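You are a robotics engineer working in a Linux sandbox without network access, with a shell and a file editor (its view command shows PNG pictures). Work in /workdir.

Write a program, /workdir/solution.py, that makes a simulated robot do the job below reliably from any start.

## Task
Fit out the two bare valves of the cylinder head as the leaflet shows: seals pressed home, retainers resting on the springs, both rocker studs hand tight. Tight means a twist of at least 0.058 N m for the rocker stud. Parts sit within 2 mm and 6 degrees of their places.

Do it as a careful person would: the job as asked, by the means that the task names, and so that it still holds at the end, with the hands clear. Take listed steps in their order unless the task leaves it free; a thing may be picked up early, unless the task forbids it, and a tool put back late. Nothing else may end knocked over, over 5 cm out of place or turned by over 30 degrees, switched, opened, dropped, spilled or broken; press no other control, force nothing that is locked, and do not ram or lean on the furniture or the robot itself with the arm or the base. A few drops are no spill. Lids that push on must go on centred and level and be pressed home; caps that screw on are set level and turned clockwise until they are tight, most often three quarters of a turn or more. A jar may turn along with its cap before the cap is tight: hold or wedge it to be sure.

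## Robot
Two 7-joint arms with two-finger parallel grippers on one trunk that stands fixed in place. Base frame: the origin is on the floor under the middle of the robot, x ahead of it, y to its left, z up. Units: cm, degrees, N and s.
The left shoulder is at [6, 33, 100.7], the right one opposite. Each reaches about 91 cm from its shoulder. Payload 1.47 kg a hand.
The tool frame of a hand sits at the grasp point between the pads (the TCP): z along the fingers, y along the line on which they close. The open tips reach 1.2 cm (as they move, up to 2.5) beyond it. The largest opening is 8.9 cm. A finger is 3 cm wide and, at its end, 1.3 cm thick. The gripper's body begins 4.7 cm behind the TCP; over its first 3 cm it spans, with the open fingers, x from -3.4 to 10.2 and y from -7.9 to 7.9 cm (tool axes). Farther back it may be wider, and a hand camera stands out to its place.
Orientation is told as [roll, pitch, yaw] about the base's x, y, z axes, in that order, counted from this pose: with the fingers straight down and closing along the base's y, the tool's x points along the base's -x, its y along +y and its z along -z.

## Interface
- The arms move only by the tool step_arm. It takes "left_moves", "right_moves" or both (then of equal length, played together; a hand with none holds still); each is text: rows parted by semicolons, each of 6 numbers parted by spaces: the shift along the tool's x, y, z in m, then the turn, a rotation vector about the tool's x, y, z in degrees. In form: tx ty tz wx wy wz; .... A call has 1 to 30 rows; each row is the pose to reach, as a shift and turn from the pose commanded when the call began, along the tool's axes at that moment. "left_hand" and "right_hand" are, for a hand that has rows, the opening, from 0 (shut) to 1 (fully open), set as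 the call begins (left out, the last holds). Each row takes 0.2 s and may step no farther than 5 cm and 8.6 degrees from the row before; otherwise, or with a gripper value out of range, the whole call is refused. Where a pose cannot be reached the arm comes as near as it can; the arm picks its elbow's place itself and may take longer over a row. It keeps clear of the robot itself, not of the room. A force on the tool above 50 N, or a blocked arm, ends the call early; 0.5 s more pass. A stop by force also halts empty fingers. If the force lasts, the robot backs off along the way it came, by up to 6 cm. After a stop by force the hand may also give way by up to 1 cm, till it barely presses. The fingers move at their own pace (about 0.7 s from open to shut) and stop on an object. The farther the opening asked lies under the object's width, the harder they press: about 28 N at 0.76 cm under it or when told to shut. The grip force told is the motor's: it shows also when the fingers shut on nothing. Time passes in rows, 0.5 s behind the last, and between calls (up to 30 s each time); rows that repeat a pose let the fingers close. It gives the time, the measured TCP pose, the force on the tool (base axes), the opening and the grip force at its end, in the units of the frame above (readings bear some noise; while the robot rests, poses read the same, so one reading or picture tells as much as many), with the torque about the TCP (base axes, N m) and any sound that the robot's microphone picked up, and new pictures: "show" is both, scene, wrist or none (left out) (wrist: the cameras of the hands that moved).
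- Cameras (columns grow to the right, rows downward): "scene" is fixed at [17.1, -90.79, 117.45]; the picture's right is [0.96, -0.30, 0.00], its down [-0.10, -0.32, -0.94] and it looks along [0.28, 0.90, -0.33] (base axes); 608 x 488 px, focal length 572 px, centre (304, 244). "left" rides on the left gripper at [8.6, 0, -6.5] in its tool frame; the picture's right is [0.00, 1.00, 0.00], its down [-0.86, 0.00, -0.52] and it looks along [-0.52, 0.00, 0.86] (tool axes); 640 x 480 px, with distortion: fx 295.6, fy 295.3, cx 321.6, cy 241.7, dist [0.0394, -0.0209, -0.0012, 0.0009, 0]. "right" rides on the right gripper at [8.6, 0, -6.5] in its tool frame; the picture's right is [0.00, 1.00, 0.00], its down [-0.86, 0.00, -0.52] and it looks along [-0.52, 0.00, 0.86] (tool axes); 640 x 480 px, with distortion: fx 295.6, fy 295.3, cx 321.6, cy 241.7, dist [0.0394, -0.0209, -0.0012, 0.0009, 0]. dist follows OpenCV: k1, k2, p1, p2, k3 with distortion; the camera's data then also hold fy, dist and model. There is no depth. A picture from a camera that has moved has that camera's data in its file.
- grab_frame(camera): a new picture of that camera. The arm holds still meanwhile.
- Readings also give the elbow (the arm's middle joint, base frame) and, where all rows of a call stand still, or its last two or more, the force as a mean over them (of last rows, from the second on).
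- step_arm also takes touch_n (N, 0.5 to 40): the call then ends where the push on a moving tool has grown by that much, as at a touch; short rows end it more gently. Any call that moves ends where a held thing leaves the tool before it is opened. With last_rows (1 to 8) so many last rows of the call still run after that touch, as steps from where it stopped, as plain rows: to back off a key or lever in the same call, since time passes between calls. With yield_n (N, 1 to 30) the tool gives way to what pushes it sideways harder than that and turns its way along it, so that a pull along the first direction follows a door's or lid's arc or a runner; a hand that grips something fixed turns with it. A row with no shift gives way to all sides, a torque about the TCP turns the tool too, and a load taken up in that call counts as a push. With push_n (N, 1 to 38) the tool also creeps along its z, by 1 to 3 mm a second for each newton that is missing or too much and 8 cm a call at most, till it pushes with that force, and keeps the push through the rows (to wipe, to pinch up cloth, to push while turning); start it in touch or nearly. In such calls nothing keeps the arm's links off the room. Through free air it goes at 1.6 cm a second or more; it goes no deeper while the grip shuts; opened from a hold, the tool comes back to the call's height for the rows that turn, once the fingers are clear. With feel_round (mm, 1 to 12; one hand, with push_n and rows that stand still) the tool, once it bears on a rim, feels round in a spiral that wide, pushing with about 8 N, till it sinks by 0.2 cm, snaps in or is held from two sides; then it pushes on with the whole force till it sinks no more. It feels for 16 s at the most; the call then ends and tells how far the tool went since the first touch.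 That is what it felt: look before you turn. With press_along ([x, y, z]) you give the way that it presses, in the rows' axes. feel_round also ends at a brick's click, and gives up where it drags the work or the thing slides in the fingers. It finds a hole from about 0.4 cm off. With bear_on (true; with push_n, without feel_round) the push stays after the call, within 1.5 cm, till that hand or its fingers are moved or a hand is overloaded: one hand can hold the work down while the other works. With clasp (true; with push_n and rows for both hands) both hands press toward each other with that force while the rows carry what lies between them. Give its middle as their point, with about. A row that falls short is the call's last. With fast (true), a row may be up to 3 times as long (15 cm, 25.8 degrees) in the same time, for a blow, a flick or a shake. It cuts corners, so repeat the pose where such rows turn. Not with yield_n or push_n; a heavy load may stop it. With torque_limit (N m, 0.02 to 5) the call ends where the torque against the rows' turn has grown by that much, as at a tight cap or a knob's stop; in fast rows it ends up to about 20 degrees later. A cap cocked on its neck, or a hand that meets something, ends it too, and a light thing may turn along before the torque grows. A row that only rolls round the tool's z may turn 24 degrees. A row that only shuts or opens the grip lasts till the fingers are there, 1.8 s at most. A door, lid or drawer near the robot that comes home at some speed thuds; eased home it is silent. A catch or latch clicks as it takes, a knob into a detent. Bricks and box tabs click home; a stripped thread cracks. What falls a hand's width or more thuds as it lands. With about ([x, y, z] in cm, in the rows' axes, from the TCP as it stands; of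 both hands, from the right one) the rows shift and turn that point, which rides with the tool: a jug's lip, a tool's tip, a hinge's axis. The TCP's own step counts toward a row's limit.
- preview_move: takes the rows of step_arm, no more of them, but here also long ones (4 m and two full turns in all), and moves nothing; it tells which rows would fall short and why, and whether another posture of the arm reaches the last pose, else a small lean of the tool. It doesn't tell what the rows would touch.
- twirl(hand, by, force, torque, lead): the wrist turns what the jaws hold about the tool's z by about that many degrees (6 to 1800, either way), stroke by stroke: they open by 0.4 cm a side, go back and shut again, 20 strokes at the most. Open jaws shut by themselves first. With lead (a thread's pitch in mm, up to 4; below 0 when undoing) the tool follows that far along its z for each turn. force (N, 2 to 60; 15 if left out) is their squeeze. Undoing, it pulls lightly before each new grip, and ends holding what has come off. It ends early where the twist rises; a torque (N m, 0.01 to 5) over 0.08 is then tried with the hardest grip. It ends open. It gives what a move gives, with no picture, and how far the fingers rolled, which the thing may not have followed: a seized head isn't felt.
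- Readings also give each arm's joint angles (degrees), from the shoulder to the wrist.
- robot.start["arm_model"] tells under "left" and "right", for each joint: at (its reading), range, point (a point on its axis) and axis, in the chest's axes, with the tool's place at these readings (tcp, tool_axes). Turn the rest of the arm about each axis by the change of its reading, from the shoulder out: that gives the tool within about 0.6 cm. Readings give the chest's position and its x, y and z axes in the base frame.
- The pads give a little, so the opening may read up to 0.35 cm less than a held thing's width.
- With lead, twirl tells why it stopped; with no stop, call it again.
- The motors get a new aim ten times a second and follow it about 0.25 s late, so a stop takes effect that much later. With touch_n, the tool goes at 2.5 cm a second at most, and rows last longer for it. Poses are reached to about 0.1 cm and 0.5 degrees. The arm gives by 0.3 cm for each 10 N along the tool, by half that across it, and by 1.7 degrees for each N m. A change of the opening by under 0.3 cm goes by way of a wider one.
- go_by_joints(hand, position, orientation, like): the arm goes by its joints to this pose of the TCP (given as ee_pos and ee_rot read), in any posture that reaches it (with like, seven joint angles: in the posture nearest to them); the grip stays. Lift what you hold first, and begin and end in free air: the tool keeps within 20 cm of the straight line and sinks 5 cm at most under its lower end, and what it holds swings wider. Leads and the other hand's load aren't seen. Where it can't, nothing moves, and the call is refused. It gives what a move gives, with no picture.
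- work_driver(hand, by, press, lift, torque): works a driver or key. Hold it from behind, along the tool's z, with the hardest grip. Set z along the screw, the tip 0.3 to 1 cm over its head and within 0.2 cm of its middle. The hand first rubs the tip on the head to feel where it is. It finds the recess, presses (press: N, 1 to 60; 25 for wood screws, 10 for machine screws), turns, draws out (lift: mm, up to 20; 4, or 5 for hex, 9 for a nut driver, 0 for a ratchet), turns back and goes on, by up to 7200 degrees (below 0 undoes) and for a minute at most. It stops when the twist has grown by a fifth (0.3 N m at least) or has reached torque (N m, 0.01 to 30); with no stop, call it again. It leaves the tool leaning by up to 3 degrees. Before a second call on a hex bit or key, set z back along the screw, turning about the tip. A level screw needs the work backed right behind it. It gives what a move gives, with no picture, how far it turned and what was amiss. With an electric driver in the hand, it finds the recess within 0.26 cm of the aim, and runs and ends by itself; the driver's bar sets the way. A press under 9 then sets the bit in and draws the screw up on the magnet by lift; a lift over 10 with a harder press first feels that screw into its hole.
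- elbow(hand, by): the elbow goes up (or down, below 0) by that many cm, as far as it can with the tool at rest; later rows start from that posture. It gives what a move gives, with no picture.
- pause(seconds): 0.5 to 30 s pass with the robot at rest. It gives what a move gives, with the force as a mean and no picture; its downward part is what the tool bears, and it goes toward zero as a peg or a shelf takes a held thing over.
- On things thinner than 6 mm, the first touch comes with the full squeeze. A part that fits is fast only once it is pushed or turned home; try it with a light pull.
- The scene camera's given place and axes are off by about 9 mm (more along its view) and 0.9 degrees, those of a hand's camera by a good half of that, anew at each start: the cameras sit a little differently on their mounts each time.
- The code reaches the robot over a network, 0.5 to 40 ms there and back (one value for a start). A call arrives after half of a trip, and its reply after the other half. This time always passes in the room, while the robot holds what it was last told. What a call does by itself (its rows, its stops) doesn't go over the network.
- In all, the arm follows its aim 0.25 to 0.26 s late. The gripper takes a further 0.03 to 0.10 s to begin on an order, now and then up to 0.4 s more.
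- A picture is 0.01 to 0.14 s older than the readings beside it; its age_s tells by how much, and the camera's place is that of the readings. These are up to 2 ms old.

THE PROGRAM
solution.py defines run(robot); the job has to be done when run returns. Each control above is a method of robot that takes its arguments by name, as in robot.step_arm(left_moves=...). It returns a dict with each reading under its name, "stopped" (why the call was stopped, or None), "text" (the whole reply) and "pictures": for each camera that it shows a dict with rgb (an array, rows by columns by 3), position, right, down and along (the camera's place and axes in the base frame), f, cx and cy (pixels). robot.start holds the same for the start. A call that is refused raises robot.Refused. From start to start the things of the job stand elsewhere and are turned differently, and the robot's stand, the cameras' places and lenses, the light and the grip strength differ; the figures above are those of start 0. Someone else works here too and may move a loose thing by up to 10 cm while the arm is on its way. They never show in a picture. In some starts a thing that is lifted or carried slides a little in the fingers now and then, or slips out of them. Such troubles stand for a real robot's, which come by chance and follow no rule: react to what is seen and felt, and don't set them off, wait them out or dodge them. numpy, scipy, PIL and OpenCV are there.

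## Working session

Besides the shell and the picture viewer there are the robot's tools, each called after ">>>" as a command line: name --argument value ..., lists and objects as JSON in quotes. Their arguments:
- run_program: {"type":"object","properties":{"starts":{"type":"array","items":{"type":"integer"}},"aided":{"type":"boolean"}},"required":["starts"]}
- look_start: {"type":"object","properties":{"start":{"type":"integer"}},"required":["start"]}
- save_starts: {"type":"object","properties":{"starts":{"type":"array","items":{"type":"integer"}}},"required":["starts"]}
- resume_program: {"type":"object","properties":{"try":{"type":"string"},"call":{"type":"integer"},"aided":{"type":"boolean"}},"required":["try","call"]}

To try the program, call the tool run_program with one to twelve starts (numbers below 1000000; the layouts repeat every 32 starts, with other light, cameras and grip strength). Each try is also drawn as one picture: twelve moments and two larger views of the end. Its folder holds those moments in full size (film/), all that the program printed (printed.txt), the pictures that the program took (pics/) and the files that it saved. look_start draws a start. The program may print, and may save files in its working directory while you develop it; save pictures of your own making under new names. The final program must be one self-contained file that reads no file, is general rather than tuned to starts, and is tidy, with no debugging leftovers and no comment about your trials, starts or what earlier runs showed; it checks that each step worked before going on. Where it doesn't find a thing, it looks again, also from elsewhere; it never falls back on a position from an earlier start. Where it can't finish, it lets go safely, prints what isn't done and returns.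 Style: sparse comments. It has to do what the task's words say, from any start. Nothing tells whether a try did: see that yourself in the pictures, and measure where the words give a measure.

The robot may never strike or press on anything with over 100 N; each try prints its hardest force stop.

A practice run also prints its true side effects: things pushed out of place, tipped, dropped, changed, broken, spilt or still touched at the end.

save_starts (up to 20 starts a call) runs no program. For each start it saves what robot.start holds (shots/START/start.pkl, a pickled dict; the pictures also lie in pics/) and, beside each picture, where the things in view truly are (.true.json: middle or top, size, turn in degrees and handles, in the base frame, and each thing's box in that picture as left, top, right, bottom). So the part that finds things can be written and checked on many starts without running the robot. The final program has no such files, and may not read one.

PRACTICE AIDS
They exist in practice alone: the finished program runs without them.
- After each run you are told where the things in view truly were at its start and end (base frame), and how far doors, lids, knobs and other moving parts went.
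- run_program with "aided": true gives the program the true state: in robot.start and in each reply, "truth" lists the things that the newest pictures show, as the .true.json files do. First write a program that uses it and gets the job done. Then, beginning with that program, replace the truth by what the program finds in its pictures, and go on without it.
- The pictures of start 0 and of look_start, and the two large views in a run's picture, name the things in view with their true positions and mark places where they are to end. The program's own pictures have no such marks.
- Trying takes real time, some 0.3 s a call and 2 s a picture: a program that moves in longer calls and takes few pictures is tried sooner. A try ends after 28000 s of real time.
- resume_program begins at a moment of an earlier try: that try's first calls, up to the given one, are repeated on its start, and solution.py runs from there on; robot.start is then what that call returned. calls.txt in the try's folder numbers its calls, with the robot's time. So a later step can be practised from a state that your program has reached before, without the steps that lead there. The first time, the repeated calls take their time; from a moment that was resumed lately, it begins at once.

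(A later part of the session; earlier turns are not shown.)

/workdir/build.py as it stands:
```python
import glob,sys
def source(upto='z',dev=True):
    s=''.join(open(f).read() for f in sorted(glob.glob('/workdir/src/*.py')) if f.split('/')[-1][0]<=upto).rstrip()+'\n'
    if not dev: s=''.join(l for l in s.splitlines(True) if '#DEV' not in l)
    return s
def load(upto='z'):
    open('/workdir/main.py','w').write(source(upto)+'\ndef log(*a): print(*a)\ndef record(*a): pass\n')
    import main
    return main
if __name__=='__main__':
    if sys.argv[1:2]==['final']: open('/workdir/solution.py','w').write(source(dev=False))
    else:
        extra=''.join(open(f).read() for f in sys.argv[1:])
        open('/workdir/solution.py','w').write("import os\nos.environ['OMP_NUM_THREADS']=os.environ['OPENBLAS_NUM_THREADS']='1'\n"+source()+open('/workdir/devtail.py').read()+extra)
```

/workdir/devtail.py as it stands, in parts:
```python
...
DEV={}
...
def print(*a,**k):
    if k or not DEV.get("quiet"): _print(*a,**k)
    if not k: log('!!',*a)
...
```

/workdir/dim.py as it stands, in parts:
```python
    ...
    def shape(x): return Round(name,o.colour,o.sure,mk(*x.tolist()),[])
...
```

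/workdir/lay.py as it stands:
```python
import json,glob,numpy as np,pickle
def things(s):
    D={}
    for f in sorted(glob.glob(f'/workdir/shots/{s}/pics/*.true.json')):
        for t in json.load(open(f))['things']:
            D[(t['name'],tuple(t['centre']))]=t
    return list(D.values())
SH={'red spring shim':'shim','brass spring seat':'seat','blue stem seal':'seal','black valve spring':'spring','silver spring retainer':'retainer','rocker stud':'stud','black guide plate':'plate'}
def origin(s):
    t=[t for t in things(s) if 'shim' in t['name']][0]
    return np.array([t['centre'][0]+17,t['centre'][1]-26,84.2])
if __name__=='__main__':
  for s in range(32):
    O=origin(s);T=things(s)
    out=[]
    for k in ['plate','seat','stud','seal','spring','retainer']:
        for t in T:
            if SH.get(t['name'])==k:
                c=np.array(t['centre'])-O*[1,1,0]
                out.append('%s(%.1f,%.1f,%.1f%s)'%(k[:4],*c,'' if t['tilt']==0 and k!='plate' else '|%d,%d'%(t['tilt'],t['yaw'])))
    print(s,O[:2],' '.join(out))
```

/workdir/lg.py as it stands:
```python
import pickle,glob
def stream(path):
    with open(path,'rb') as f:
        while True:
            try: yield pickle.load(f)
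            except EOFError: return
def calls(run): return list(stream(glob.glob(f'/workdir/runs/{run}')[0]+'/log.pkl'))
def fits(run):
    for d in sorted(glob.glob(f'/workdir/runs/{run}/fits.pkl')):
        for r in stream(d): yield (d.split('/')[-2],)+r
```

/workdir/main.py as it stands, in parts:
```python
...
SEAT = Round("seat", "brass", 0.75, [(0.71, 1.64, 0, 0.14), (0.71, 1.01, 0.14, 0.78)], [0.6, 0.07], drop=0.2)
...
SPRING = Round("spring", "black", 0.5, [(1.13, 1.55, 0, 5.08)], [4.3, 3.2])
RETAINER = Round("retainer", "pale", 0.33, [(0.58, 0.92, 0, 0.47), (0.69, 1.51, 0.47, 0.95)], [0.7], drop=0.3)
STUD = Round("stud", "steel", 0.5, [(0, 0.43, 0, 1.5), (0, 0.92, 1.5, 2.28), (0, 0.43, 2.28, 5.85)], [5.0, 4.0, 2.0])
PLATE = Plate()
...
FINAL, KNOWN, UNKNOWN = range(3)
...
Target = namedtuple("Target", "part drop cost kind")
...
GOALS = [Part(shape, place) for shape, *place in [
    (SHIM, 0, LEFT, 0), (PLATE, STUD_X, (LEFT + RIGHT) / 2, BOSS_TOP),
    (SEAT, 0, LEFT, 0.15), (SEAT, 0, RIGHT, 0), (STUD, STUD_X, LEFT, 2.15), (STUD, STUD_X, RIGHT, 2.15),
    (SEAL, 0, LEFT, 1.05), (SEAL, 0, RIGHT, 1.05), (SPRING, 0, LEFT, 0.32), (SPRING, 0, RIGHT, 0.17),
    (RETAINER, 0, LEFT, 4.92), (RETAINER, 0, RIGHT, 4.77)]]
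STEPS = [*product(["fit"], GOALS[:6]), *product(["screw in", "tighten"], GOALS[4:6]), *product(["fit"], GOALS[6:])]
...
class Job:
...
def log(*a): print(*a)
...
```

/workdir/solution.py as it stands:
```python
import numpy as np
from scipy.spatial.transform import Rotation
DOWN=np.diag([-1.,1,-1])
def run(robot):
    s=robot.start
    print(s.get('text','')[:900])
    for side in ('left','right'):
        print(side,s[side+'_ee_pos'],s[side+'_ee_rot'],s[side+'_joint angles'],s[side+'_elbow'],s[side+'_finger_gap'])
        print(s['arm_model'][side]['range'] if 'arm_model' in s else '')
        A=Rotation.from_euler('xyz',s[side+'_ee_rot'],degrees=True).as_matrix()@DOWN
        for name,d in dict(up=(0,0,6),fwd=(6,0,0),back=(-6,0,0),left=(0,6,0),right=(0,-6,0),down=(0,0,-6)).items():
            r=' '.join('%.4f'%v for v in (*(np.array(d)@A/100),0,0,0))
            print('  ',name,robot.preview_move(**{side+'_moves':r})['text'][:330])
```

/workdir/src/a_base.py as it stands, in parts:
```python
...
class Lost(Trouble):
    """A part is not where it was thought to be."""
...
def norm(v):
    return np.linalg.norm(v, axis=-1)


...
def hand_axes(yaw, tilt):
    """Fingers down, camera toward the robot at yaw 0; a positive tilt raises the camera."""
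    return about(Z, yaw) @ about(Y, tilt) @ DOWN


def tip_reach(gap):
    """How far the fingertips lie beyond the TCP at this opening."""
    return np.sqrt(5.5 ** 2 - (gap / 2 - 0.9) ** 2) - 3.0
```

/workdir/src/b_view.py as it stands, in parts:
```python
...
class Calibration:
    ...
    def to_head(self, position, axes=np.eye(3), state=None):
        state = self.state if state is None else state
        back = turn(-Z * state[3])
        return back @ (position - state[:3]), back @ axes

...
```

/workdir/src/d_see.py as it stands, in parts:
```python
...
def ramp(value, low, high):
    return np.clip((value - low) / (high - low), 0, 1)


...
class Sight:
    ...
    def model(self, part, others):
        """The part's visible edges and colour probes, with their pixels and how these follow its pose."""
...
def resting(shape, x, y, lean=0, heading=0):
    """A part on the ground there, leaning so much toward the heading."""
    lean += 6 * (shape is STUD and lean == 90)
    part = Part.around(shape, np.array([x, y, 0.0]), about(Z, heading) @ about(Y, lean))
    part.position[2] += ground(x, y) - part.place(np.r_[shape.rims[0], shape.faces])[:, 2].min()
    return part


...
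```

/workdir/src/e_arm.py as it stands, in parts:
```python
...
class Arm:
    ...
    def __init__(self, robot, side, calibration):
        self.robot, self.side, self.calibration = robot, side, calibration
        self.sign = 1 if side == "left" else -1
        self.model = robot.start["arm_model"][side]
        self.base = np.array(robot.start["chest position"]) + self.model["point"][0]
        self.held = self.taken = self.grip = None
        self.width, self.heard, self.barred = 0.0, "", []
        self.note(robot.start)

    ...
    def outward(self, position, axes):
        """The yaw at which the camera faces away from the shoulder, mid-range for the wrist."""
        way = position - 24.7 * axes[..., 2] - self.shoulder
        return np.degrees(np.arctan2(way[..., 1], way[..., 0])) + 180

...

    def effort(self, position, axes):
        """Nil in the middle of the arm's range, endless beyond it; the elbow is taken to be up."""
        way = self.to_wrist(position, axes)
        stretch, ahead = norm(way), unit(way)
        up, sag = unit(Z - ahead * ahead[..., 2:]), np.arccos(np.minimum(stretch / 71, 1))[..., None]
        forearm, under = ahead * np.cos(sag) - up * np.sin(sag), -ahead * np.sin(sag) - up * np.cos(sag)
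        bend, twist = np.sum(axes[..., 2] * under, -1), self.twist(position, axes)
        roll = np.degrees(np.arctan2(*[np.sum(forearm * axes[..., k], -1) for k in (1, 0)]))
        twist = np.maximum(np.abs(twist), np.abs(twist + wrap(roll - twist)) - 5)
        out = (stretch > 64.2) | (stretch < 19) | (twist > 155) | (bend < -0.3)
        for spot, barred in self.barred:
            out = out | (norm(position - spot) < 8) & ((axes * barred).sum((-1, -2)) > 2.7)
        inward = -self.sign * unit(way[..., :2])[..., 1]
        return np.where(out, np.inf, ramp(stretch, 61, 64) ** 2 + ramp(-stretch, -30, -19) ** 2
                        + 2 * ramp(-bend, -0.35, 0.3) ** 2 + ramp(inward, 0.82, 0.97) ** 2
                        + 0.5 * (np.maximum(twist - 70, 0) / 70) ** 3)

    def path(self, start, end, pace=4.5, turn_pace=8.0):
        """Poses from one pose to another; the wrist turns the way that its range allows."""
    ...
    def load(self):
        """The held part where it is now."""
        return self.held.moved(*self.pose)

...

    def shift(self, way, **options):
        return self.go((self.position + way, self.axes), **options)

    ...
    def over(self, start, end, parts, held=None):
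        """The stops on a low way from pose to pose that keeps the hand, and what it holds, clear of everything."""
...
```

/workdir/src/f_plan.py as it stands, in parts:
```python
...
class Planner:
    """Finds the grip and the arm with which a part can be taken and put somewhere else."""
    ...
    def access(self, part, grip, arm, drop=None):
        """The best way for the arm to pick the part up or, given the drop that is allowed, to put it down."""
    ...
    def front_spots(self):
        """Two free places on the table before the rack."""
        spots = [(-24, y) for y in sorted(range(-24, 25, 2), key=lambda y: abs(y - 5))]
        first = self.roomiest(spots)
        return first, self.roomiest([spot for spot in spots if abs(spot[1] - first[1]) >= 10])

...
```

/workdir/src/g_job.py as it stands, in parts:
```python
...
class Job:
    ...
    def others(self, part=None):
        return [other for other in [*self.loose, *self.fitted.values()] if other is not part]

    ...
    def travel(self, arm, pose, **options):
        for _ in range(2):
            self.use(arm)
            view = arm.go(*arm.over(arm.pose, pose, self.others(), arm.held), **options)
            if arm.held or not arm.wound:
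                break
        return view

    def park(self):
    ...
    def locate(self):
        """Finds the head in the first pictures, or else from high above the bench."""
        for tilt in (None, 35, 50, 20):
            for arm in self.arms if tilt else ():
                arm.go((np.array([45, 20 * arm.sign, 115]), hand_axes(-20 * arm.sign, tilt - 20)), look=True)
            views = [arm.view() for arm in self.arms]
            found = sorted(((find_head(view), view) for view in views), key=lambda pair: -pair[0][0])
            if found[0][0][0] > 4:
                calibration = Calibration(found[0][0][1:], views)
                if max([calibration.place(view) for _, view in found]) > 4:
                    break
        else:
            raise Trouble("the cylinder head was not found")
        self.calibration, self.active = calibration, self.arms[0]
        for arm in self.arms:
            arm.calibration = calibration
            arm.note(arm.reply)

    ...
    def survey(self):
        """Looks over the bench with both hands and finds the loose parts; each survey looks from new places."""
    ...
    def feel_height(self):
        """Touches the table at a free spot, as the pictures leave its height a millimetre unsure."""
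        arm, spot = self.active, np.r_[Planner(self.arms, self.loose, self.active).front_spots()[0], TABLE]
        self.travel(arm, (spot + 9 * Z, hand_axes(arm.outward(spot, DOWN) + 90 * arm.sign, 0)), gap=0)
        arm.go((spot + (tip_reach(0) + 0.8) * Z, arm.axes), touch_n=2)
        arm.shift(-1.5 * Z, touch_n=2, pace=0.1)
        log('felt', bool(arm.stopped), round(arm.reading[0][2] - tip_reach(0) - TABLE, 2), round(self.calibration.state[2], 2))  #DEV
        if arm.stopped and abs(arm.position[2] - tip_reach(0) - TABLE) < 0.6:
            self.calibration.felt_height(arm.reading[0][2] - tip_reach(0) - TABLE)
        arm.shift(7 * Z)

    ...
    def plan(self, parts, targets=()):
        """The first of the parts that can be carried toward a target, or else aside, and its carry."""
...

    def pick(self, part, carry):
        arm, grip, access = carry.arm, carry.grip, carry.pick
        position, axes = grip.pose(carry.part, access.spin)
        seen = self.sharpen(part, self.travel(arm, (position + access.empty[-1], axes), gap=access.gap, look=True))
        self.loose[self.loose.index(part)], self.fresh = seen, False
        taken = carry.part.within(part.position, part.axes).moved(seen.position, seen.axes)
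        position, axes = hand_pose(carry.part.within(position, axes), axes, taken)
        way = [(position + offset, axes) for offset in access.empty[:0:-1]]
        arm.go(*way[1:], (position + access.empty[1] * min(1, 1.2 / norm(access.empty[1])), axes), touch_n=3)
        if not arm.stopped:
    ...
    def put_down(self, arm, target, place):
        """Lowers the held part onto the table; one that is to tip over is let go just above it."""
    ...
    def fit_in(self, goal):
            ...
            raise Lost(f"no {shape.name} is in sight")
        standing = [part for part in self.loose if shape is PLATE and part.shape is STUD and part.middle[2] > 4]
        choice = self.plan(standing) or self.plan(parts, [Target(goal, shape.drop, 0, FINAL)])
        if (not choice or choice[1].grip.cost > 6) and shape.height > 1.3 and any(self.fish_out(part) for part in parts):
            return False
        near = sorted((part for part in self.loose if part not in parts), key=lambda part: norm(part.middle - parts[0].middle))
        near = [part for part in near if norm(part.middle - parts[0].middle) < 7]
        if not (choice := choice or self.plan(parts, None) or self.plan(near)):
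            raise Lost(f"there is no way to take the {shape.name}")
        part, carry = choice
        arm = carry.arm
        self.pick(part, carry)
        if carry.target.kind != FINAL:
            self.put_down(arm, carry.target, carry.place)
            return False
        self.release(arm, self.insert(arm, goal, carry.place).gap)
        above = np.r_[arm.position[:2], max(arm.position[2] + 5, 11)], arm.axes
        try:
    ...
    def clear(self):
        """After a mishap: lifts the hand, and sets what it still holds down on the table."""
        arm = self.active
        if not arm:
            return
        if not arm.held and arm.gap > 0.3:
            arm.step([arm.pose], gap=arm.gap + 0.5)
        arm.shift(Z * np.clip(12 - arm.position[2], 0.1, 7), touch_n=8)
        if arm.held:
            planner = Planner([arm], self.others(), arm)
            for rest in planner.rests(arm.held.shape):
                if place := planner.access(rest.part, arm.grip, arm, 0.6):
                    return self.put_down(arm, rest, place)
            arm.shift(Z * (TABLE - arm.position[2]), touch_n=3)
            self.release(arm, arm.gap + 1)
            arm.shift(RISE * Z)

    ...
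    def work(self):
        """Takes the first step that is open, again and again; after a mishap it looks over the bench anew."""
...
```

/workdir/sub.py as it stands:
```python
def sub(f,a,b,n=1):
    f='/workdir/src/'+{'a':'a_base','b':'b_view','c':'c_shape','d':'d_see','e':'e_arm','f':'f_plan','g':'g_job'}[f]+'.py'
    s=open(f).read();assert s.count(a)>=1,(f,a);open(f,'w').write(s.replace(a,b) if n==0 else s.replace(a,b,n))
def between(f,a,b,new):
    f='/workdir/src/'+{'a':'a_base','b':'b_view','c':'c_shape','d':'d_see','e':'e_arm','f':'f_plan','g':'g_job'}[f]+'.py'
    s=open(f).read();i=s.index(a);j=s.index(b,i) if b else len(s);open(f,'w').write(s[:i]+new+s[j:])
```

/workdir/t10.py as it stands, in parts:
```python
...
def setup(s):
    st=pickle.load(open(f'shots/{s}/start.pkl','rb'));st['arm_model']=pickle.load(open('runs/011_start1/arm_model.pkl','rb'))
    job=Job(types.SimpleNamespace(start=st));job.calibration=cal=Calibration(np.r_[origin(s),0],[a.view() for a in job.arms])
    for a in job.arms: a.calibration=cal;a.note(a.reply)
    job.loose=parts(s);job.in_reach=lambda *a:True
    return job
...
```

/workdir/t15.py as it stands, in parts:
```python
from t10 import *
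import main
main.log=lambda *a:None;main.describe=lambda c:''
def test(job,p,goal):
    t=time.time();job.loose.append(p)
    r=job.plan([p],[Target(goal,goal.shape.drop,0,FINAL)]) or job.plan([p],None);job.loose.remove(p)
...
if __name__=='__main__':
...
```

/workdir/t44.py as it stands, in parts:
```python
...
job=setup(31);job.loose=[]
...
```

View /workdir/runs/039_start396/film/11_1428s.png

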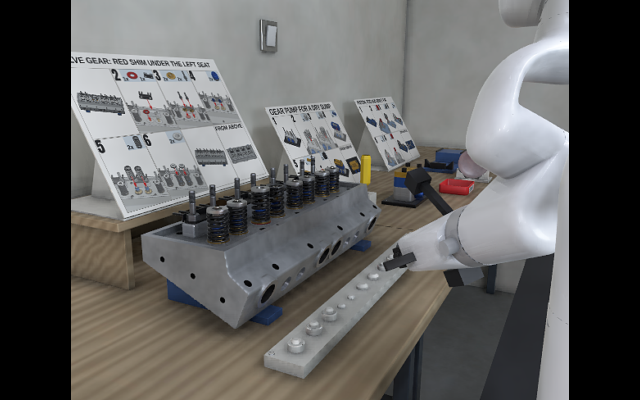

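```bash
cd /workdir; grep -h "SHORT" runs/03[0-8]*/dev.txt | cut -c1-200 | head -20; grep -h "fall short" runs/0[23]*/dev.txt | cut -c1-260 | sed 's/^ *[0-9]* *[0-9]* //' | head -40; grep -n "def ramp" -A3 src/*.py
```

```text
327  686 SHORT [ 0.14 -0.23 -1.42] 3.0 [-0.3, 0.1, -0.4] t: 685.5
539 1285 SHORT [-0.31 -0.06 -1.28] 2.9999 [0.4, -0.9, -0.6] t: 1284.8
337  724 SHORT [ 0.14  0.1  -1.29] 2.9998 [0.3, -0.2, -0.3] t: 723.5
387  756 SHORT [ 0.05 -0.11 -1.45] 3.0 [-0.5, -0.1, -0.1] t: 756.4
 38  147 SHORT [ 1.09 -1.18 -2.  ] 2.9835 [-0.3, 0.3, -0.1] t: 147.3
 81  258 SHORT [-0.02 -0.07 -1.58] 2.9999 [0.8, -0.4, -0.5] t: 257.9
right hand would fall short: row 8, 9 (row 8: joint 1 at its end (1 is at the shoulder); short by 1.3 cm and 1.0 degrees; another posture of the arm reaches the last pose)
right hand would fall short: row 8, 9 (row 8: joint 1 at its end (1 is at the shoulder); short by 1.3 cm and 3.0 degrees; another posture of the arm reaches the last pose)
right hand would fall short: row 8, 9 (row 8: joint 1 at its end (1 is at the shoulder); short by 1.3 cm and 1.0 degrees; another posture of the arm reaches the last pose)
right hand would fall short: row 9, 10 (row 9: joint 1 at its end (1 is at the shoulder); short by 1.3 cm and 5.0 degrees; another posture of the arm reaches the last pose)
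right hand would fall short: row 8, 9 (row 8: joint 1 at its end (1 is at the shoulder); short by 1.2 cm and 3.0 degrees; another posture of the arm reaches the last pose)
right hand would fall short: row 10, 11 (row 10: the arm would meet the other arm; short by 2.7 cm and 59.0 degrees; no clear posture reaches the last pose from here; it does with the tool turned by [
left hand would fall short: row 17 (row 17: the arm would meet the robot's body; short by 1.6 cm and 0.0 degrees; no clear posture reaches the last pose from here; it does with the tool turned by [-4.
right hand would fall short: row 9 (row 9: the arm would meet the other arm; short by 0.6 cm and 0.0 degrees; another posture of the arm reaches the last pose)
right hand would fall short: row 13 (row 13: the arm would meet the other arm; short by 0.9 cm and 0.0 degrees; another posture of the arm reaches the last pose)
right hand would fall short: row 7, 8, 9, 10, 11, 12, 13, 14, 16 (row 7: the arm would meet the other arm; short by 12.9 cm and 124.0 degrees; no clear posture reaches the last pose from here; it does
right hand would fall short: row 7, 8, 9 (row 7: the arm would meet the other arm; short by 12.9 cm and 124.0 degrees; no clear posture reaches the last pose from here; it does with the tool turned by
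right hand would fall short: row 1, 2, 3, 4, 5, 6, 7, 8, 9, 10, 11, 12, 13, 14 (row 1: the arm would meet the other arm; short by 3.1 cm and 15.0 degrees; no clear posture reaches the last pose from h
right hand would fall short: row 1, 2, 3, 4, 5 (row 1: the arm would meet the other arm; short by 3.1 cm and 15.0 degrees; no clear posture reaches the last pose from here; it does with the tool turne
right hand would fall short: row 11 (row 11: the arm would meet the robot's body; short by 2.4 cm and 0.0 degrees; no clear posture reaches the last pose from here; it does with the tool turned by [0.
left hand would fall short: row 14 (row 14: the arm would meet the robot's body; short by 2.5 cm and 0.0 degrees; no clear posture reaches the last pose from here; it does with the tool turned by [-4.
left hand would fall short: row 8, 9, 10, 11, 12, 13 (row 8: the arm would meet the other arm; short by 2.8 cm and 32.0 degrees; no clear posture reaches the last pose from here; it does with the tool
right hand would fall short: row 12 (row 12: the arm would meet the robot's body; short by 1.1 cm and 0.0 degrees; no clear posture reaches the last pose from here; it does with the tool turned by [-4
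left hand would fall short: row 4, 5, 6, 7, 8, 9, 10, 11, 12, 13, 14, 15 (row 4: the arm would meet the other arm; short by 2.3 cm and 4.0 degrees; no clear posture reaches the last pose from here; it
left hand would fall short: row 4, 5, 6 (row 4: the arm would meet the other arm; short by 2.3 cm and 4.0 degrees; no clear posture reaches the last pose from here; it does with the tool turned by [-1
left hand would fall short: row 9, 10, 11, 12, 13, 14, 15 (row 9: the arm would meet the other arm; short by 1.2 cm and 21.0 degrees; no clear posture reaches the last pose from here; it does with the
left hand would fall short: row 8, 9, 10, 11, 12, 13, 14 (row 8: the arm would meet the other arm; short by 0.3 cm and 7.0 degrees; no clear posture reaches the last pose from here)
left hand would fall short: row 5, 6, 7, 8, 9, 10, 11, 12 (row 5: the arm would meet the robot's body; short by 6.8 cm and 24.0 degrees; another posture of the arm reaches the last pose)
left hand would fall short: row 5, 6, 7, 8, 9, 10 (row 5: the arm would meet the robot's body; short by 6.8 cm and 24.0 degrees; no clear posture reaches the last pose from here; it does with the tool
left hand would fall short: row 1, 2, 3, 4, 5, 6, 7, 8, 9 (row 1: joint 6, 7 at its end (1 is at the shoulder); short by 11.1 cm and 6.0 degrees; another posture of the arm reaches the last pose)
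left hand would fall short: row 1, 2, 3, 4, 5, 6 (row 1: joint 6, 7 at its end (1 is at the shoulder); short by 11.1 cm and 6.0 degrees; another posture of the arm reaches the last pose)
left hand would fall short: row 2, 3, 4, 5, 6, 7, 8, 9 (row 2: joint 6, 7 at its end (1 is at the shoulder); short by 10.7 cm and 14.0 degrees; another posture of the arm reaches the last pose)
left hand would fall short: row 2, 3, 4, 5, 6, 7 (row 2: joint 6, 7 at its end (1 is at the shoulder); short by 10.7 cm and 14.0 degrees; another posture of the arm reaches the last pose)
left hand would fall short: row 4, 5, 6, 7, 8 (row 4: joint 6 at its end (1 is at the shoulder); short by 13.2 cm and 36.0 degrees; another posture of the arm reaches the last pose)
left hand would fall short: row 4, 5, 6 (row 4: joint 6 at its end (1 is at the shoulder); short by 13.2 cm and 36.0 degrees; another posture of the arm reaches the last pose)
right hand would fall short: row 7, 8, 9, 10, 11, 12 (row 7: the arm would meet the other arm; short by 1.2 cm and 14.0 degrees; no clear posture reaches the last pose from here; it does with the tool
right hand would fall short: row 7, 8, 9, 10, 11, 12 (row 7: the arm would meet the other arm; short by 0.2 cm and 3.0 degrees; no clear posture reaches the last pose from here; it does with the tool 
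right hand would fall short: row 8, 9, 10, 11, 12, 13 (row 8: the arm would meet the other arm; short by 1.3 cm and 24.0 degrees; no clear posture reaches the last pose from here)
right hand would fall short: row 8, 9, 10, 11 (row 8: the arm would meet the other arm; short by 1.0 cm and 7.0 degrees; no clear posture reaches the last pose from here; it does with the tool turned 
right hand would fall short: row 9, 10, 11, 12, 13 (row 9: the arm would meet the other arm; short by 0.4 cm and 3.0 degrees; no clear posture reaches the last pose from here; it does with the tool tu
right hand would fall short: row 11, 12, 13, 14 (row 11: the arm would meet the other arm; short by 0.4 cm and 4.0 degrees; no clear posture reaches the last pose from here; it does with the tool turn
left hand would fall short: row 11, 12 (row 11: joint 7 at its end (1 is at the shoulder); short by 1.3 cm and 8.0 degrees; another posture of the arm reaches the last pose)
right hand would fall short: row 11, 12, 13, 14, 15, 16 (row 11: the arm would meet the other arm; short by 1.7 cm and 25.0 degrees; no clear posture reaches the last pose from here; it does with the 
right hand would fall short: row 11, 12, 13, 14, 15, 16 (row 11: the arm would meet the other arm; short by 2.5 cm and 19.0 degrees; no clear posture reaches the last pose from here; it does with the 
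right hand would fall short: row 12, 13, 14, 15 (row 12: the arm would meet the other arm; short by 5.2 cm and 36.0 degrees; another posture of the arm reaches the last pose)
left hand would fall short: row 3, 4, 5, 6, 7, 8, 9, 10, 11, 12, 13, 14 (row 3: the arm would meet the other arm; short by 1.6 cm and 8.0 degrees; no clear posture reaches the last pose from here; it 
src/d_see.py:6:def ramp(value, low, high):
src/d_see.py-7-    return np.clip((value - low) / (high - low), 0, 1)
src/d_see.py-8-
src/d_see.py-9-
```

```bash
cd /workdir && cat > t61.py <<'EOF'
import glob,pickle,numpy as np
from scipy.spatial.transform import Rotation
DOWN=np.diag([-1.,1,-1])
np.set_printoptions(precision=1,suppress=True,linewidth=200)
rows=[]
for f in sorted(glob.glob('runs/0[23]*/log.pkl')):
    best={}
    with open(f,'rb') as h:
        try:
            while True:
                n,name,kw,o=pickle.load(h)
                if 't' not in o: continue
                for side,s in(('left',1),('right',-1)):
                    if side+'_moves' not in kw or name!='step_arm': continue
                    p=np.array(o[side+'_ee_pos']);z=(Rotation.from_euler('xyz',o[side+'_ee_rot'],degrees=True).as_matrix()@DOWN)[:,2]
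                    w=p-24.7*z;sh=np.array([6,33*s,100.7]);way=w-sh
                    t=np.clip(-(sh[:2]@way[:2])/(way[:2]@way[:2]),0,1);d=np.linalg.norm(sh[:2]+t*way[:2])
                    k='short' if 'body' in o['text'] else 'ok'
                    if d<best.get(k,(99,))[0]: best[k]=(d,f[5:18],n,side,w,round(np.degrees(np.arccos(-z[2]))),k,o[side+'_elbow'])
        except (EOFError,pickle.UnpicklingError): pass
    rows+=best.values()
rows.sort(key=lambda r:r[0])
print(len(rows))
for r in rows[:32]: print('%.1f'%r[0],*r[1:])
print([ (round(r[0],1),r[1]) for r in rows if r[6]=='short'])
EOF
python3 t61.py; cat t53.py | head -30; cat x8.py | head -40
```

```text
104
2.1 034_start1024 72 left [  0.7 -12.   98.6] 66 ok [7.36, 19.19, 126.82]
2.2 034_start1024 68 left [  0.9 -11.8  86.4] 66 short [8.33, 11.32, 121.24]
4.1 022_start107/ 103 right [ 4.1  0.1 91.2] 67 ok [12.1, -20.72, 127.08]
4.4 022_start107/ 99 right [ 4.4  0.3 85.5] 67 short [15.21, -16.03, 123.36]
5.9 026_start39/l 71 left [  5.8 -14.1  84.7] 70 ok [9.07, 10.07, 119.49]
5.9 026_start39/l 72 left [  5.9 -13.9  84.3] 69 short [8.83, 9.83, 119.26]
6.5 030_start199/ 452 right [ 6.8 13.4 92.8] 63 ok [10.34, -15.19, 123.63]
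7.2 032_start256/ 115 left [ 7.5 -9.8 95.1] 39 ok [-6.1, 16.35, 121.76]
7.4 031_start224/ 121 left [  7.8 -10.1 100.9] 38 ok [-4.1, 19.89, 125.44]
8.4 029_start182/ 35 left [ 8.4  0.6 86.9] 70 ok [9.42, 16.08, 124.97]
8.7 023_start159/ 651 right [ 9.7 11.7 92.1] 65 ok [-4.67, -14.95, 121.69]
9.4 028_start140/ 493 right [10.4  9.3 90.4] 58 ok [10.62, -14.63, 123.66]
9.5 028_start131/ 110 right [10.7 10.8 86.6] 66 ok [-2.99, -10.74, 118.21]
10.1 028_start133/ 381 left [ 11.5 -10.1  95.2] 58 ok [13.34, 18.94, 125.87]
10.2 030_start220/ 525 left [10.3 -0.1 97.4] 53 ok [8.2, 26.68, 129.78]
10.9 020_start3/lo 114 right [12.6 10.6 86.7] 67 ok [3.77, -10.82, 120.62]
11.0 034_start1050 163 left [ 13.4 -15.   90.9] 60 ok [18.17, 14.84, 120.77]
11.9 034_start1059 64 right [14.3 11.8 92. ] 52 ok [15.05, -16.0, 123.28]
12.0 034_start1123 69 right [14.2 10.6 97.4] 52 ok [9.2, -18.19, 126.26]
12.1 034_start1091 43 right [14.3 10.5 97.2] 52 ok [9.62, -17.92, 126.35]
12.1 028_start143/ 394 right [14.6 11.8 92.2] 65 ok [10.6, -15.77, 124.27]
12.1 026_start15/l 91 right [14.5 11.6 92. ] 65 ok [16.45, -16.84, 123.54]
12.2 028_start151/ 98 right [15.  12.9 86.9] 66 ok [20.47, -14.1, 118.72]
12.3 034_start1027 40 right [14.7 10.9 99. ] 50 ok [10.37, -19.64, 126.63]
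12.3 032_start267/ 118 left [12.4  0.8 96.5] 39 ok [14.9, 26.51, 128.61]
12.3 033_start291/ 99 right [14.7 10.5 97.2] 51 ok [-3.92, -14.49, 121.69]
12.4 037_start351/ 468 left [ 19.  -31.6  98.4] 43 ok [18.54, 8.6, 112.44]
12.7 029_start161/ 35 right [ 17.1  19.9 109.5] 44 ok [12.5, -18.7, 126.18]
12.7 026_start33/l 45 right [ 18.8  27.7 106.2] 22 ok [21.36, -13.47, 117.24]
12.8 030_start214/ 187 right [14.   4.3 88.1] 61 ok [4.83, -15.51, 124.61]
12.9 034_start1047 30 right [16.  13.1 88.8] 61 ok [18.81, -14.62, 120.54]
12.9 033_start265/ 143 right [19.6 29.  99.4] 44 ok [22.18, -10.96, 112.9]
[(np.float64(2.2), '034_start1024'), (np.float64(4.4), '022_start107/'), (np.float64(5.9), '026_start39/l'), (np.float64(19.6), '029_start182/')]
from lg import *
import sys,glob,re,numpy as np
from lay import origin
for d in sorted(glob.glob('runs/03[13]*')+glob.glob('runs/02[78]*')):
    run=d[5:];o=origin(int(run.split('start')[1])%32)
    L={n:(kw,r) for n,name,kw,r in calls(run)}
    lines=open(d+'/dev.txt').read().split('\n');out=[]
    for i,l in enumerate(lines):
        if 'hex off' in l and ' hex ' in lines[i+1] and 'off' not in lines[i+1]:
            n=int(l.split()[0]);j=i+1
            while ' hex ' in lines[j+1]: j+=1
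            m=int(lines[j].split()[0]);side='left' if 'left_moves' in L[n][0] else 'right'
            y=L[n][1][side+'_ee_pos'][1]
            def yaw(k): 
                T=[t for t in L[k][1]['truth'] if 'stud' in t['name']]
                return min(T,key=lambda t:abs(t['centre'][1]-y))['yaw'] if T else np.nan
            out.append('%+d/%+d/%+d(%s)'%tuple([(yaw(k)-yaw(n)+180)%360-180 for k in (n+1,m,m+2)]+[lines[j].split()[3][1:]]))
    snaps=[n for n,(kw,r) in L.items() if 'snap' in str(r.get('heard'))]
    print(run.replace('_start','_'),*out,'snaps',len(snaps))
def main(robot):
    job=Job(robot);job.locate();job.survey();job.feel_height()
    for k in range(4):
        studs=[p for p in job.loose if p.shape is STUD and p.lean>45 and p.middle[0]<-20]
        if not studs: break
        try:
            part,carry=job.plan(studs,[Target(GOALS[4],0,0,FINAL)]);arm=carry.arm
            job.pick(part,carry)
            arm.shift(5*Z);log('UP',truth_near(arm.load,arm.load))
            arm.shift(-10*Z);arm.shift(-1.5*Z,touch_n=2,pace=.3)
            job.loose.append(arm.load);job.release(arm,carry.pick.gap);arm.shift(6*Z)
        except Trouble as t:
            print(t);log('END',[(t['centre'],t['tilt']) for t in arm.reply['truth'] if 'stud' in t['name']]);break
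    if any(p.shape is SEAL and p.lean>30 for p in job.loose):
        STEPS[:]=[("fit",GOALS[6]),("fit",GOALS[7])]
        job.work()
    job.clear();job.park()
DEV['main']=main
```

```bash
cd /workdir && cat > ed15.py <<'EOF'
from sub import *
sub('e','''        self.base = np.array(robot.start["chest position"]) + self.model["point"][0]
''','''        self.chest = np.array(robot.start["chest position"])
        self.base = self.chest + self.model["point"][0]
''')
sub('e','''    def effort(self, position, axes):
''','''    def past_trunk(self, position, axes):
        """How near the line from the shoulder to the wrist comes to the trunk's axis."""
        line = (position - 24.7 * axes[..., 2] - self.shoulder)[..., :2]
        trunk = (self.calibration.to_head(self.chest)[0] - self.shoulder)[:2]
        return norm(trunk - line * np.clip(line @ trunk / norm(line) ** 2, 0, 1)[..., None])

    def effort(self, position, axes):
''')
sub('e','''        out = (stretch > 64.2) | (stretch < 19) | (twist > 155) | (bend < -0.3)
''','''        room = self.past_trunk(position, axes)
        out = (stretch > 64.2) | (stretch < 19) | (twist > 155) | (bend < -0.3) | (room < 7)
''')
sub('e','''                        + 0.5 * (np.maximum(twist - 70, 0) / 70) ** 3)''','''                        + 2 * ramp(-room, -11, -7) ** 2 + 0.5 * (np.maximum(twist - 70, 0) / 70) ** 3)''')
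sub('e','''    def shift(self, way, **options):
''','''    def back_out(self, stops):
        """Returns along the stops of a way on which the arm has fallen short."""
        misses = [min(norm(position - self.position) + 10 * (3 - np.trace(axes.T @ self.axes))
                      for position, axes in [start, *self.path(start, end)]) for start, end in zip(stops, stops[1:])]
        self.go(*stops[np.argmin(misses)::-1])

    def shift(self, way, **options):
''')
sub('g','''            view = arm.go(*arm.over(arm.pose, pose, self.others(), arm.held), **options)
''','''            stops = [arm.pose, *arm.over(arm.pose, pose, self.others(), arm.held)]
            try:
                view = arm.go(*stops[1:], **options)
            except Short:
                arm.barred.append(pose)
                if arm.held:
                    arm.back_out(stops)
                raise
''')
between('g','''        arm, spot = self.active, np.r_[Planner''','''        arm.go((spot + (tip_reach(0) + 0.8)''','''        spot = np.r_[Planner(self.arms, self.loose, self.active).front_spots()[0], TABLE]
        poses = {arm: (spot + 9 * Z, hand_axes(arm.outward(spot, DOWN) + 90 * arm.sign, 0)) for arm in self.arms}
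        arm = min(self.arms, key=lambda arm: arm.effort(*poses[arm]) + 0.3 * (arm is not self.active))
        self.travel(arm, poses[arm], gap=0)
''')
sub('g','''                if place := planner.access(rest.part, arm.grip, arm, 0.6):
                    return self.put_down(arm, rest, place)
''','''                if place := planner.access(rest.part, arm.grip, arm, 0.6):
                    with suppress(Short):
                        return self.put_down(arm, rest, place)
''')
sub('g','''        job.feel_height()
        job.work()
''','''        with suppress(Short):
            job.feel_height()
        job.work()
''')
EOF
python3 ed15.py && grep -l "route(" t*.py | tr '\n' ' '; cat t44.py | head -50; cat lay.py
```

```text
from t15 import *
job=setup(31);job.loose=[]
for k in range(11): job.fitted[GOALS[k]]=Part(GOALS[k].shape,GOALS[k].position-(GOALS[k].shape is STUD)*1.1*Z)
for p in (resting(RETAINER,-2.7,5.4),resting(RETAINER,-3.1,4,180),resting(RETAINER,-2.8,0,180),resting(RETAINER,-2.8,10.5),resting(RETAINER,2.4,11.5),resting(RETAINER,-21.3,8,180),resting(RETAINER,-12.4,8,180)):
    t=time.time();job.loose=[p]
    a=job.plan([p],[Target(GOALS[11],.3,0,FINAL)]);t1=time.time();b=job.plan([p],None)
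    print(np.round(p.middle,1),p.lean,a and desc(a[1]),'|',b and desc(b[1]),'%.0f %.0f'%(t1-t,time.time()-t1),flush=True)
import json,glob,numpy as np,pickle
def things(s):
    D={}
    for f in sorted(glob.glob(f'/workdir/shots/{s}/pics/*.true.json')):
        for t in json.load(open(f))['things']:
            D[(t['name'],tuple(t['centre']))]=t
    return list(D.values())
SH={'red spring shim':'shim','brass spring seat':'seat','blue stem seal':'seal','black valve spring':'spring','silver spring retainer':'retainer','rocker stud':'stud','black guide plate':'plate'}
def origin(s):
    t=[t for t in things(s) if 'shim' in t['name']][0]
    return np.array([t['centre'][0]+17,t['centre'][1]-26,84.2])
if __name__=='__main__':
  for s in range(32):
    O=origin(s);T=things(s)
    out=[]
    for k in ['plate','seat','stud','seal','spring','retainer']:
        for t in T:
            if SH.get(t['name'])==k:
                c=np.array(t['centre'])-O*[1,1,0]
                out.append('%s(%.1f,%.1f,%.1f%s)'%(k[:4],*c,'' if t['tilt']==0 and k!='plate' else '|%d,%d'%(t['tilt'],t['yaw'])))
    print(s,O[:2],' '.join(out))
```

```bash
cd /workdir && cat > ed15b.py <<'EOF'
from sub import *
sub('g','''                arm.barred.append(pose)
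                if arm.held:
                    arm.back_out(stops)
''','''                if arm.held:
                    arm.barred.append(pose)
                    arm.back_out(stops)
''')
sub('g','''            raise Lost(f"there is no way to take the {shape.name}")
''','''            self.unbar()
            raise Lost(f"there is no way to take the {shape.name}")
''')
sub('g','''                    for arm in self.arms:
                        arm.barred = []
''','''                    self.unbar()
''')
sub('g','''    def pick(self, part, carry):
''','''    def unbar(self):
        for arm in self.arms:
            arm.barred = []

    def pick(self, part, carry):
''')
EOF
python3 ed15b.py; cat t15.py; nproc
```

```text
from t10 import *
import main
main.log=lambda *a:None;main.describe=lambda c:''
def test(job,p,goal):
    t=time.time();job.loose.append(p)
    r=job.plan([p],[Target(goal,goal.shape.drop,0,FINAL)]) or job.plan([p],None);job.loose.remove(p)
    print(p.shape.name,np.round(p.middle,1),'l%d'%p.lean,(desc(r[1])+('' if r[1].target.kind==FINAL else '->l%d'%(r[1].target.part.lean))) if r else None,'%.0fs'%(time.time()-t),flush=True)
if __name__=='__main__':
  job=setup(1);job.loose=[p for p in job.loose if p.shape in (RETAINER,SPRING)]
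  for x,y in ((-23,20),(-11.7,20.3),(-2.2,11.4),(-9.3,14)):
    test(job,resting(SHIM,x,y),GOALS[0])
    test(job,resting(SEAT,x,y,180),GOALS[2])
    test(job,resting(RETAINER,x,y,180),GOALS[10])
  for x in (-10.8,-11.4):
    for h in (0,20): test(job,resting(SEAL,x,2.1,90,h),GOALS[7])
  test(job,resting(SEAL,-11.3,.6),GOALS[7])
2
```

```bash
cd /workdir && cat t10.py; cat > x11.py <<'EOF'

# practice only: carry a part into the trunk's way, and see whether the job goes on
def main(robot):
    job=Job(robot)
    try:
        job.locate();job.survey();job.feel_height()
        STEPS[:]=[("fit",GOALS[3])]
        part,c=job.plan([p for p in job.loose if p.shape is SEAT],[Target(GOALS[3],SEAT.drop,0,FINAL)])
        job.pick(part,c);arm=c.arm
        base=job.calibration.to_head(np.array([28,-9*arm.sign,82.]))[0]
        for yaw in range(0,360,5):
            axes=hand_axes(yaw,-68)
            log('yaw',yaw,round(float(arm.past_trunk(base,axes)),1))
        axes=min((hand_axes(yaw,-68) for yaw in range(0,360,5)),key=lambda a:arm.past_trunk(base,a))
        try:
            job.travel(arm,(base,axes));log('REACHED')
        except Trouble as t:
            print(t);log('AT',np.round(arm.position,1),arm.held is not None)
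        job.unsure=True
        job.work();job.clear();job.park()
    except Trouble as t: print(t)
    print('todo',len(job.todo))
DEV['main']=main
EOF
sed -i '/for yaw in range(0,360,5):/,+2d' x11.py; cat x11.py; python3 build.py x11.py
```

```text
import os
os.environ['OMP_NUM_THREADS']=os.environ['OPENBLAS_NUM_THREADS']='1'
import build;build.load()
from main import *
from lay import things,origin,SH
import pickle,sys,time,types
SHP=dict(shim=SHIM,plate=PLATE,seat=SEAT,stud=STUD,seal=SEAL,spring=SPRING,retainer=RETAINER)
def parts(s):
    if os.path.exists(f'v/det{s}.pkl') and len(d:=pickle.load(open(f'v/det{s}.pkl','rb')))==12:
        return [Part(SHP[n.split()[-1]],a,b) for n,a,b in d]
    out=[]
    for t in things(s):
        if t['name'] in SH:
            sh=SHP[SH[t['name']]];c=np.array(t['centre'])-origin(s)
            if sh is PLATE: ax=about(Z,t['yaw']+90);out.append(Part(sh,c-ax@[1.1,0,.6],ax));continue
            h=0 if t['tilt']>50 and c[0]>-17 else 180 if t['tilt']>50 else 90
            if s==26 and sh is SEAL: h=20
            if sh.height<1 and t['tilt']: h=-90 if min(PEGS,key=lambda y:abs(y-c[1]))>c[1] else 90
            out.append(Part.around(sh,c+[0,0,.03],about(Z,h)@about(Y,t['tilt'])))
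    return out
def desc(c):
    g=c.grip;tilt=g.tilt;tip=g.position+g.axes[:,2]*tip_reach(g.width)
    a=g.pose(c.part,c.pick.spin);b=g.pose(c.target.part,c.place.spin)
    return '%s%s b%d e%.1f/%.1f c%.1f(%.1f,%.1f,%.1f) t%d'%(c.part.shape.name[:4],c.arm.side[0].upper(),tilt,tip[2],tip[0],c.cost,g.cost,c.pick.cost,c.place.cost,angle(a[1][:,2],-Z))
def setup(s):
    st=pickle.load(open(f'shots/{s}/start.pkl','rb'));st['arm_model']=pickle.load(open('runs/011_start1/arm_model.pkl','rb'))
    job=Job(types.SimpleNamespace(start=st));job.calibration=cal=Calibration(np.r_[origin(s),0],[a.view() for a in job.arms])
    for a in job.arms: a.calibration=cal;a.note(a.reply)
    job.loose=parts(s);job.in_reach=lambda *a:True
    return job
if __name__=='__main__':
  import main;main.log=lambda *a:None;main.describe=lambda c:''
  for s in map(int,sys.argv[1:]):
    job=setup(s);out=[];t0=time.time()
    for goal in GOALS:
        sh=goal.shape
        for k in range(5):
            t1=time.time()
            ps=sorted((p for p in job.loose if p.shape is sh),key=lambda p:p.lean>35)
            r=job.plan(ps,[Target(goal,sh.drop,0,FINAL)]) or job.plan(ps,None)
            if not r:
                p=ps[0];out.append('NONE %s %s l%d'%(sh.name,np.round(p.middle,1),p.lean));job.loose.remove(p);break
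            p,c=r
            job.loose.remove(p)
            if c.cost>5 or time.time()-t1>25 or not (c.target.kind==FINAL) or len(sys.argv)<4: out.append(desc(c)+('' if (c.target.kind==FINAL) else '->l%d'%(c.target.part.lean))+' %.0fs'%(time.time()-t1))
            if (c.target.kind==FINAL): break
            job.loose.append(c.target.part)
        job.fitted[goal]=Part(sh,goal.position)
        if goal is GOALS[5]:
            for g in GOALS[4:6]:
                stud=job.fitted[g]
                try:
                    arm,grip,first,span=job.stroke(stud,[proper_grip(STUD, STUD.holds[0], tilt, 0.9, 0) for tilt in TILTS[:9]],np.arange(360,0,-5),2.2,1.1);out.append('S%s%d/%d'%(arm.side[0],grip.tilt,span))
                    stud.position[2]-=1.1
                    arm,grip,first,span=job.stroke(stud,[proper_grip(STUD, STUD.holds[2], tilt, 0.28 - tilt / 43, -1.15) for tilt in range(0, 22, 3)],np.arange(194, 146, -2) + 18 * (stud.position[1] < LEFT - 1), 2.1);out.append('H%s%d/%d'%(arm.side[0],grip.tilt,span))
                except Trouble as e: out.append('TROUBLE '+str(e))
    print(s,'%.0fs'%(time.time()-t0),' | '.join(out),flush=True)

# practice only: carry a part into the trunk's way, and see whether the job goes on
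def main(robot):
    job=Job(robot)
    try:
        job.locate();job.survey();job.feel_height()
        STEPS[:]=[("fit",GOALS[3])]
        part,c=job.plan([p for p in job.loose if p.shape is SEAT],[Target(GOALS[3],SEAT.drop,0,FINAL)])
        job.pick(part,c);arm=c.arm
        base=job.calibration.to_head(np.array([28,-9*arm.sign,82.]))[0]
        axes=min((hand_axes(yaw,-68) for yaw in range(0,360,5)),key=lambda a:arm.past_trunk(base,a))
        try:
            job.travel(arm,(base,axes));log('REACHED')
        except Trouble as t:
            print(t);log('AT',np.round(arm.position,1),arm.held is not None)
        job.unsure=True
        job.work();job.clear();job.park()
    except Trouble as t: print(t)
    print('todo',len(job.todo))
DEV['main']=main
```

```bash
cd /workdir && cat > t62.py <<'EOF'
from t15 import *
for s in map(int,sys.argv[1:]):
    job=setup(s);print('layout',s,origin(s));job.loose=[p for p in job.loose if p.shape in (SPRING,)]
    for x,y in ((-22.5,-1),(-12,10)):
        test(job,resting(RETAINER,x,y,180),GOALS[10])
    test(job,resting(SEAT,-22,-14,180),GOALS[2])
    test(job,resting(PLATE,-22,0,202,90),GOALS[1])
    test(job,resting(STUD,-23,3,90,30),GOALS[4])
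EOF
(timeout 500 python3 t62.py 12 11 10 1 > o62.txt 2>&1 &) ; sleep 1; echo started
```

```text
started
```

>>> run_program --starts '[403,396]' --aided true

```text
start 403: the program ran to its end; ended at 248 s after 89 calls; force stops 0; side effects: none; picture: runs/042_start403/film.png
truly, at the start (base frame, cm): brass spring seat middle [53.5, 12.2, 76.0], turned 90.0 degrees; black valve spring middle [59.5, 18.3, 75.5], turned -99.0 degrees; silver spring retainer middle [53.5, -13.9, 75.8], turned 90.0 degrees; brass spring seat middle [53.5, 7.6, 76.0], turned 90.0 degrees; black valve spring middle [45.5, -23.5, 75.5], turned -61.0 degrees; silver spring retainer middle [53.5, -23.7, 75.1], turned 88.0 degrees; red spring shim middle [53.5, 17.0, 75.7], turned 90.0 degrees; black guide plate middle [54.4, -32.8, 76.4], turned -90.0 degrees; blue stem seal middle [44.9, -0.4, 73.7], turned 5.0 degrees; rocker stud middle [46.1, -4.0, 73.8], turned 88.0 degrees; blue stem seal middle [49.3, -15.4, 73.7], turned 147.0 degrees; rocker stud middle [57.9, 0.2, 75.9], turned 107.0 degrees
truly, at the end (base frame, cm): brass spring seat middle [70.5, -5.7, 84.6], turned 131.0 degrees; black valve spring middle [59.5, 18.3, 75.5], turned -99.0 degrees; silver spring retainer middle [53.5, -13.9, 75.8], turned 90.0 degrees; brass spring seat middle [54.5, -46.1, 73.4], turned 29.0 degrees; black valve spring middle [45.5, -23.5, 75.5], turned -61.0 degrees; silver spring retainer middle [53.5, -23.7, 75.1], turned 88.0 degrees; red spring shim middle [53.5, 17.0, 75.7], turned 90.0 degrees; black guide plate middle [54.4, -32.8, 76.4], turned -90.0 degrees; blue stem seal middle [44.9, -0.4, 73.7], turned 5.0 degrees; rocker stud middle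 [46.1, -4.0, 73.8], turned 88.0 degrees; blue stem seal middle [49.3, -15.4, 73.7], turned 147.0 degrees; rocker stud middle [57.9, 0.2, 75.9], turned 107.0 degrees; white mailer front wall middle [49.2, 65.0, 73.1], turned to 0.0 degrees (shut 90.0, open 0.0); white mailer left front ear middle [49.3, 75.3, 73.1], turned to -0.0 degrees (shut 90.0, open 0.0); white mailer right front ear middle [49.3, 54.8, 73.1], turned to -0.0 degrees (shut 90.0, open 0.0); white mailer middle [57.5, 65.0, 73.1], turned -90.0 degrees
truly, parts that move: white mailer front wall turns from 90 (shut) to 0 (open) degrees: 0 at the start, 0 to 0 on the way, 0 at the end; white mailer left front ear turns from 90 (shut) to 0 (open) degrees: -0 at the start, -0 to -0 on the way, -0 at the end; white mailer right front ear turns from 90 (shut) to 0 (open) degrees: -0 at the start, -0 to -0 on the way, -0 at the end; white mailer right inner wall turns from 90 (shut) to 0 (open) degrees: -0 at the start, -0 to -0 on the way, -0 at the end; white mailer right wall top turns from 90 (shut) to 0 (open) degrees: -0 at the start, -0 to -0 on the way, -0 at the end; white mailer right outer wall turns from 90 (shut) to 0 (open) degrees: -0 at the start, -0 to -0 on the way, -0 at the end
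done: fit the right seat
todo 0

start 396: the program ran to its end; ended at 210 s after 77 calls; force stops 0; side effects: none; picture: runs/042_start396/film.png
truly, at the start (base frame, cm): brass spring seat middle [38.5, 22.2, 76.0], turned 90.0 degrees; black valve spring middle [31.3, 26.5, 75.5], turned 57.0 degrees; silver spring retainer middle [38.5, -3.9, 75.8], turned 90.0 degrees; brass spring seat middle [38.5, 11.8, 75.5], turned 112.0 degrees; black valve spring middle [31.9, 7.2, 75.5], turned 49.0 degrees; silver spring retainer middle [37.9, -10.4, 75.1], turned 88.0 degrees; red spring shim middle [38.5, 27.0, 75.7], turned 90.0 degrees; black guide plate middle [39.3, -22.2, 76.4], turned -90.0 degrees; blue stem seal middle [46.1, 0.2, 73.7], turned 123.0 degrees; rocker stud middle [45.4, 2.0, 73.8], turned 89.0 degrees; blue stem seal middle [44.1, -17.2, 73.7], turned -87.0 degrees; rocker stud middle [39.3, -30.4, 75.9], turned 138.0 degrees; valve gear leaflet middle [82.6, 0.3, 98.3], turned -90.0 degrees
truly, at the end (base frame, cm): brass spring seat middle [55.5, 4.2, 84.6], turned 118.0 degrees; black valve spring middle [31.3, 26.5, 75.5], turned 57.0 degrees; silver spring retainer middle [38.5, -3.9, 75.8], turned 90.0 degrees; brass spring seat middle [39.6, 39.1, 73.4], turned 162.0 degrees; black valve spring middle [31.9, 7.2, 75.5], turned 49.0 degrees; silver spring retainer middle [37.9, -10.4, 75.1], turned 88.0 degrees; red spring shim middle [38.5, 27.0, 75.7], turned 90.0 degrees; black guide plate middle [39.3, -22.2, 76.4], turned -90.0 degrees; blue stem seal middle [46.1, 0.2, 73.7], turned 123.0 degrees; rocker stud middle [45.4, 2.0, 73.8], turned 89.0 degrees; blue stem seal middle [44.1, -17.2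, 73.7], turned -87.0 degrees; rocker stud middle [39.3, -30.4, 75.9], turned 138.0 degrees; black cover nut middle [50.7, -67.3, 82.7], turned -90.0 degrees; black cover nut middle [54.2, -67.3, 82.7], turned -90.0 degrees; black cover nut middle [52.5, -58.4, 82.7], turned -90.0 degrees; gold pump cover middle [52.5, -63.0, 81.4], turned -90.0 degrees
truly, parts that move: white mailer right front ear turns from 90 (shut) to 0 (open) degrees: -0 at the start, -0 to -0 on the way, -0 at the end; white mailer right outer wall turns from 90 (shut) to 0 (open) degrees: -0 at the start, -0 to -0 on the way, -0 at the end; white mailer right wall top turns from 90 (shut) to 0 (open) degrees: -0 at the start, -0 to -0 on the way, -0 at the end; white mailer front wall turns from 90 (shut) to 0 (open) degrees: 0 at the start, 0 to 0 on the way, 0 at the end; white mailer right inner wall turns from 90 (shut) to 0 (open) degrees: -0 at the start, -0 to -0 on the way, -0 at the end
done: fit the right seat
todo 0
```

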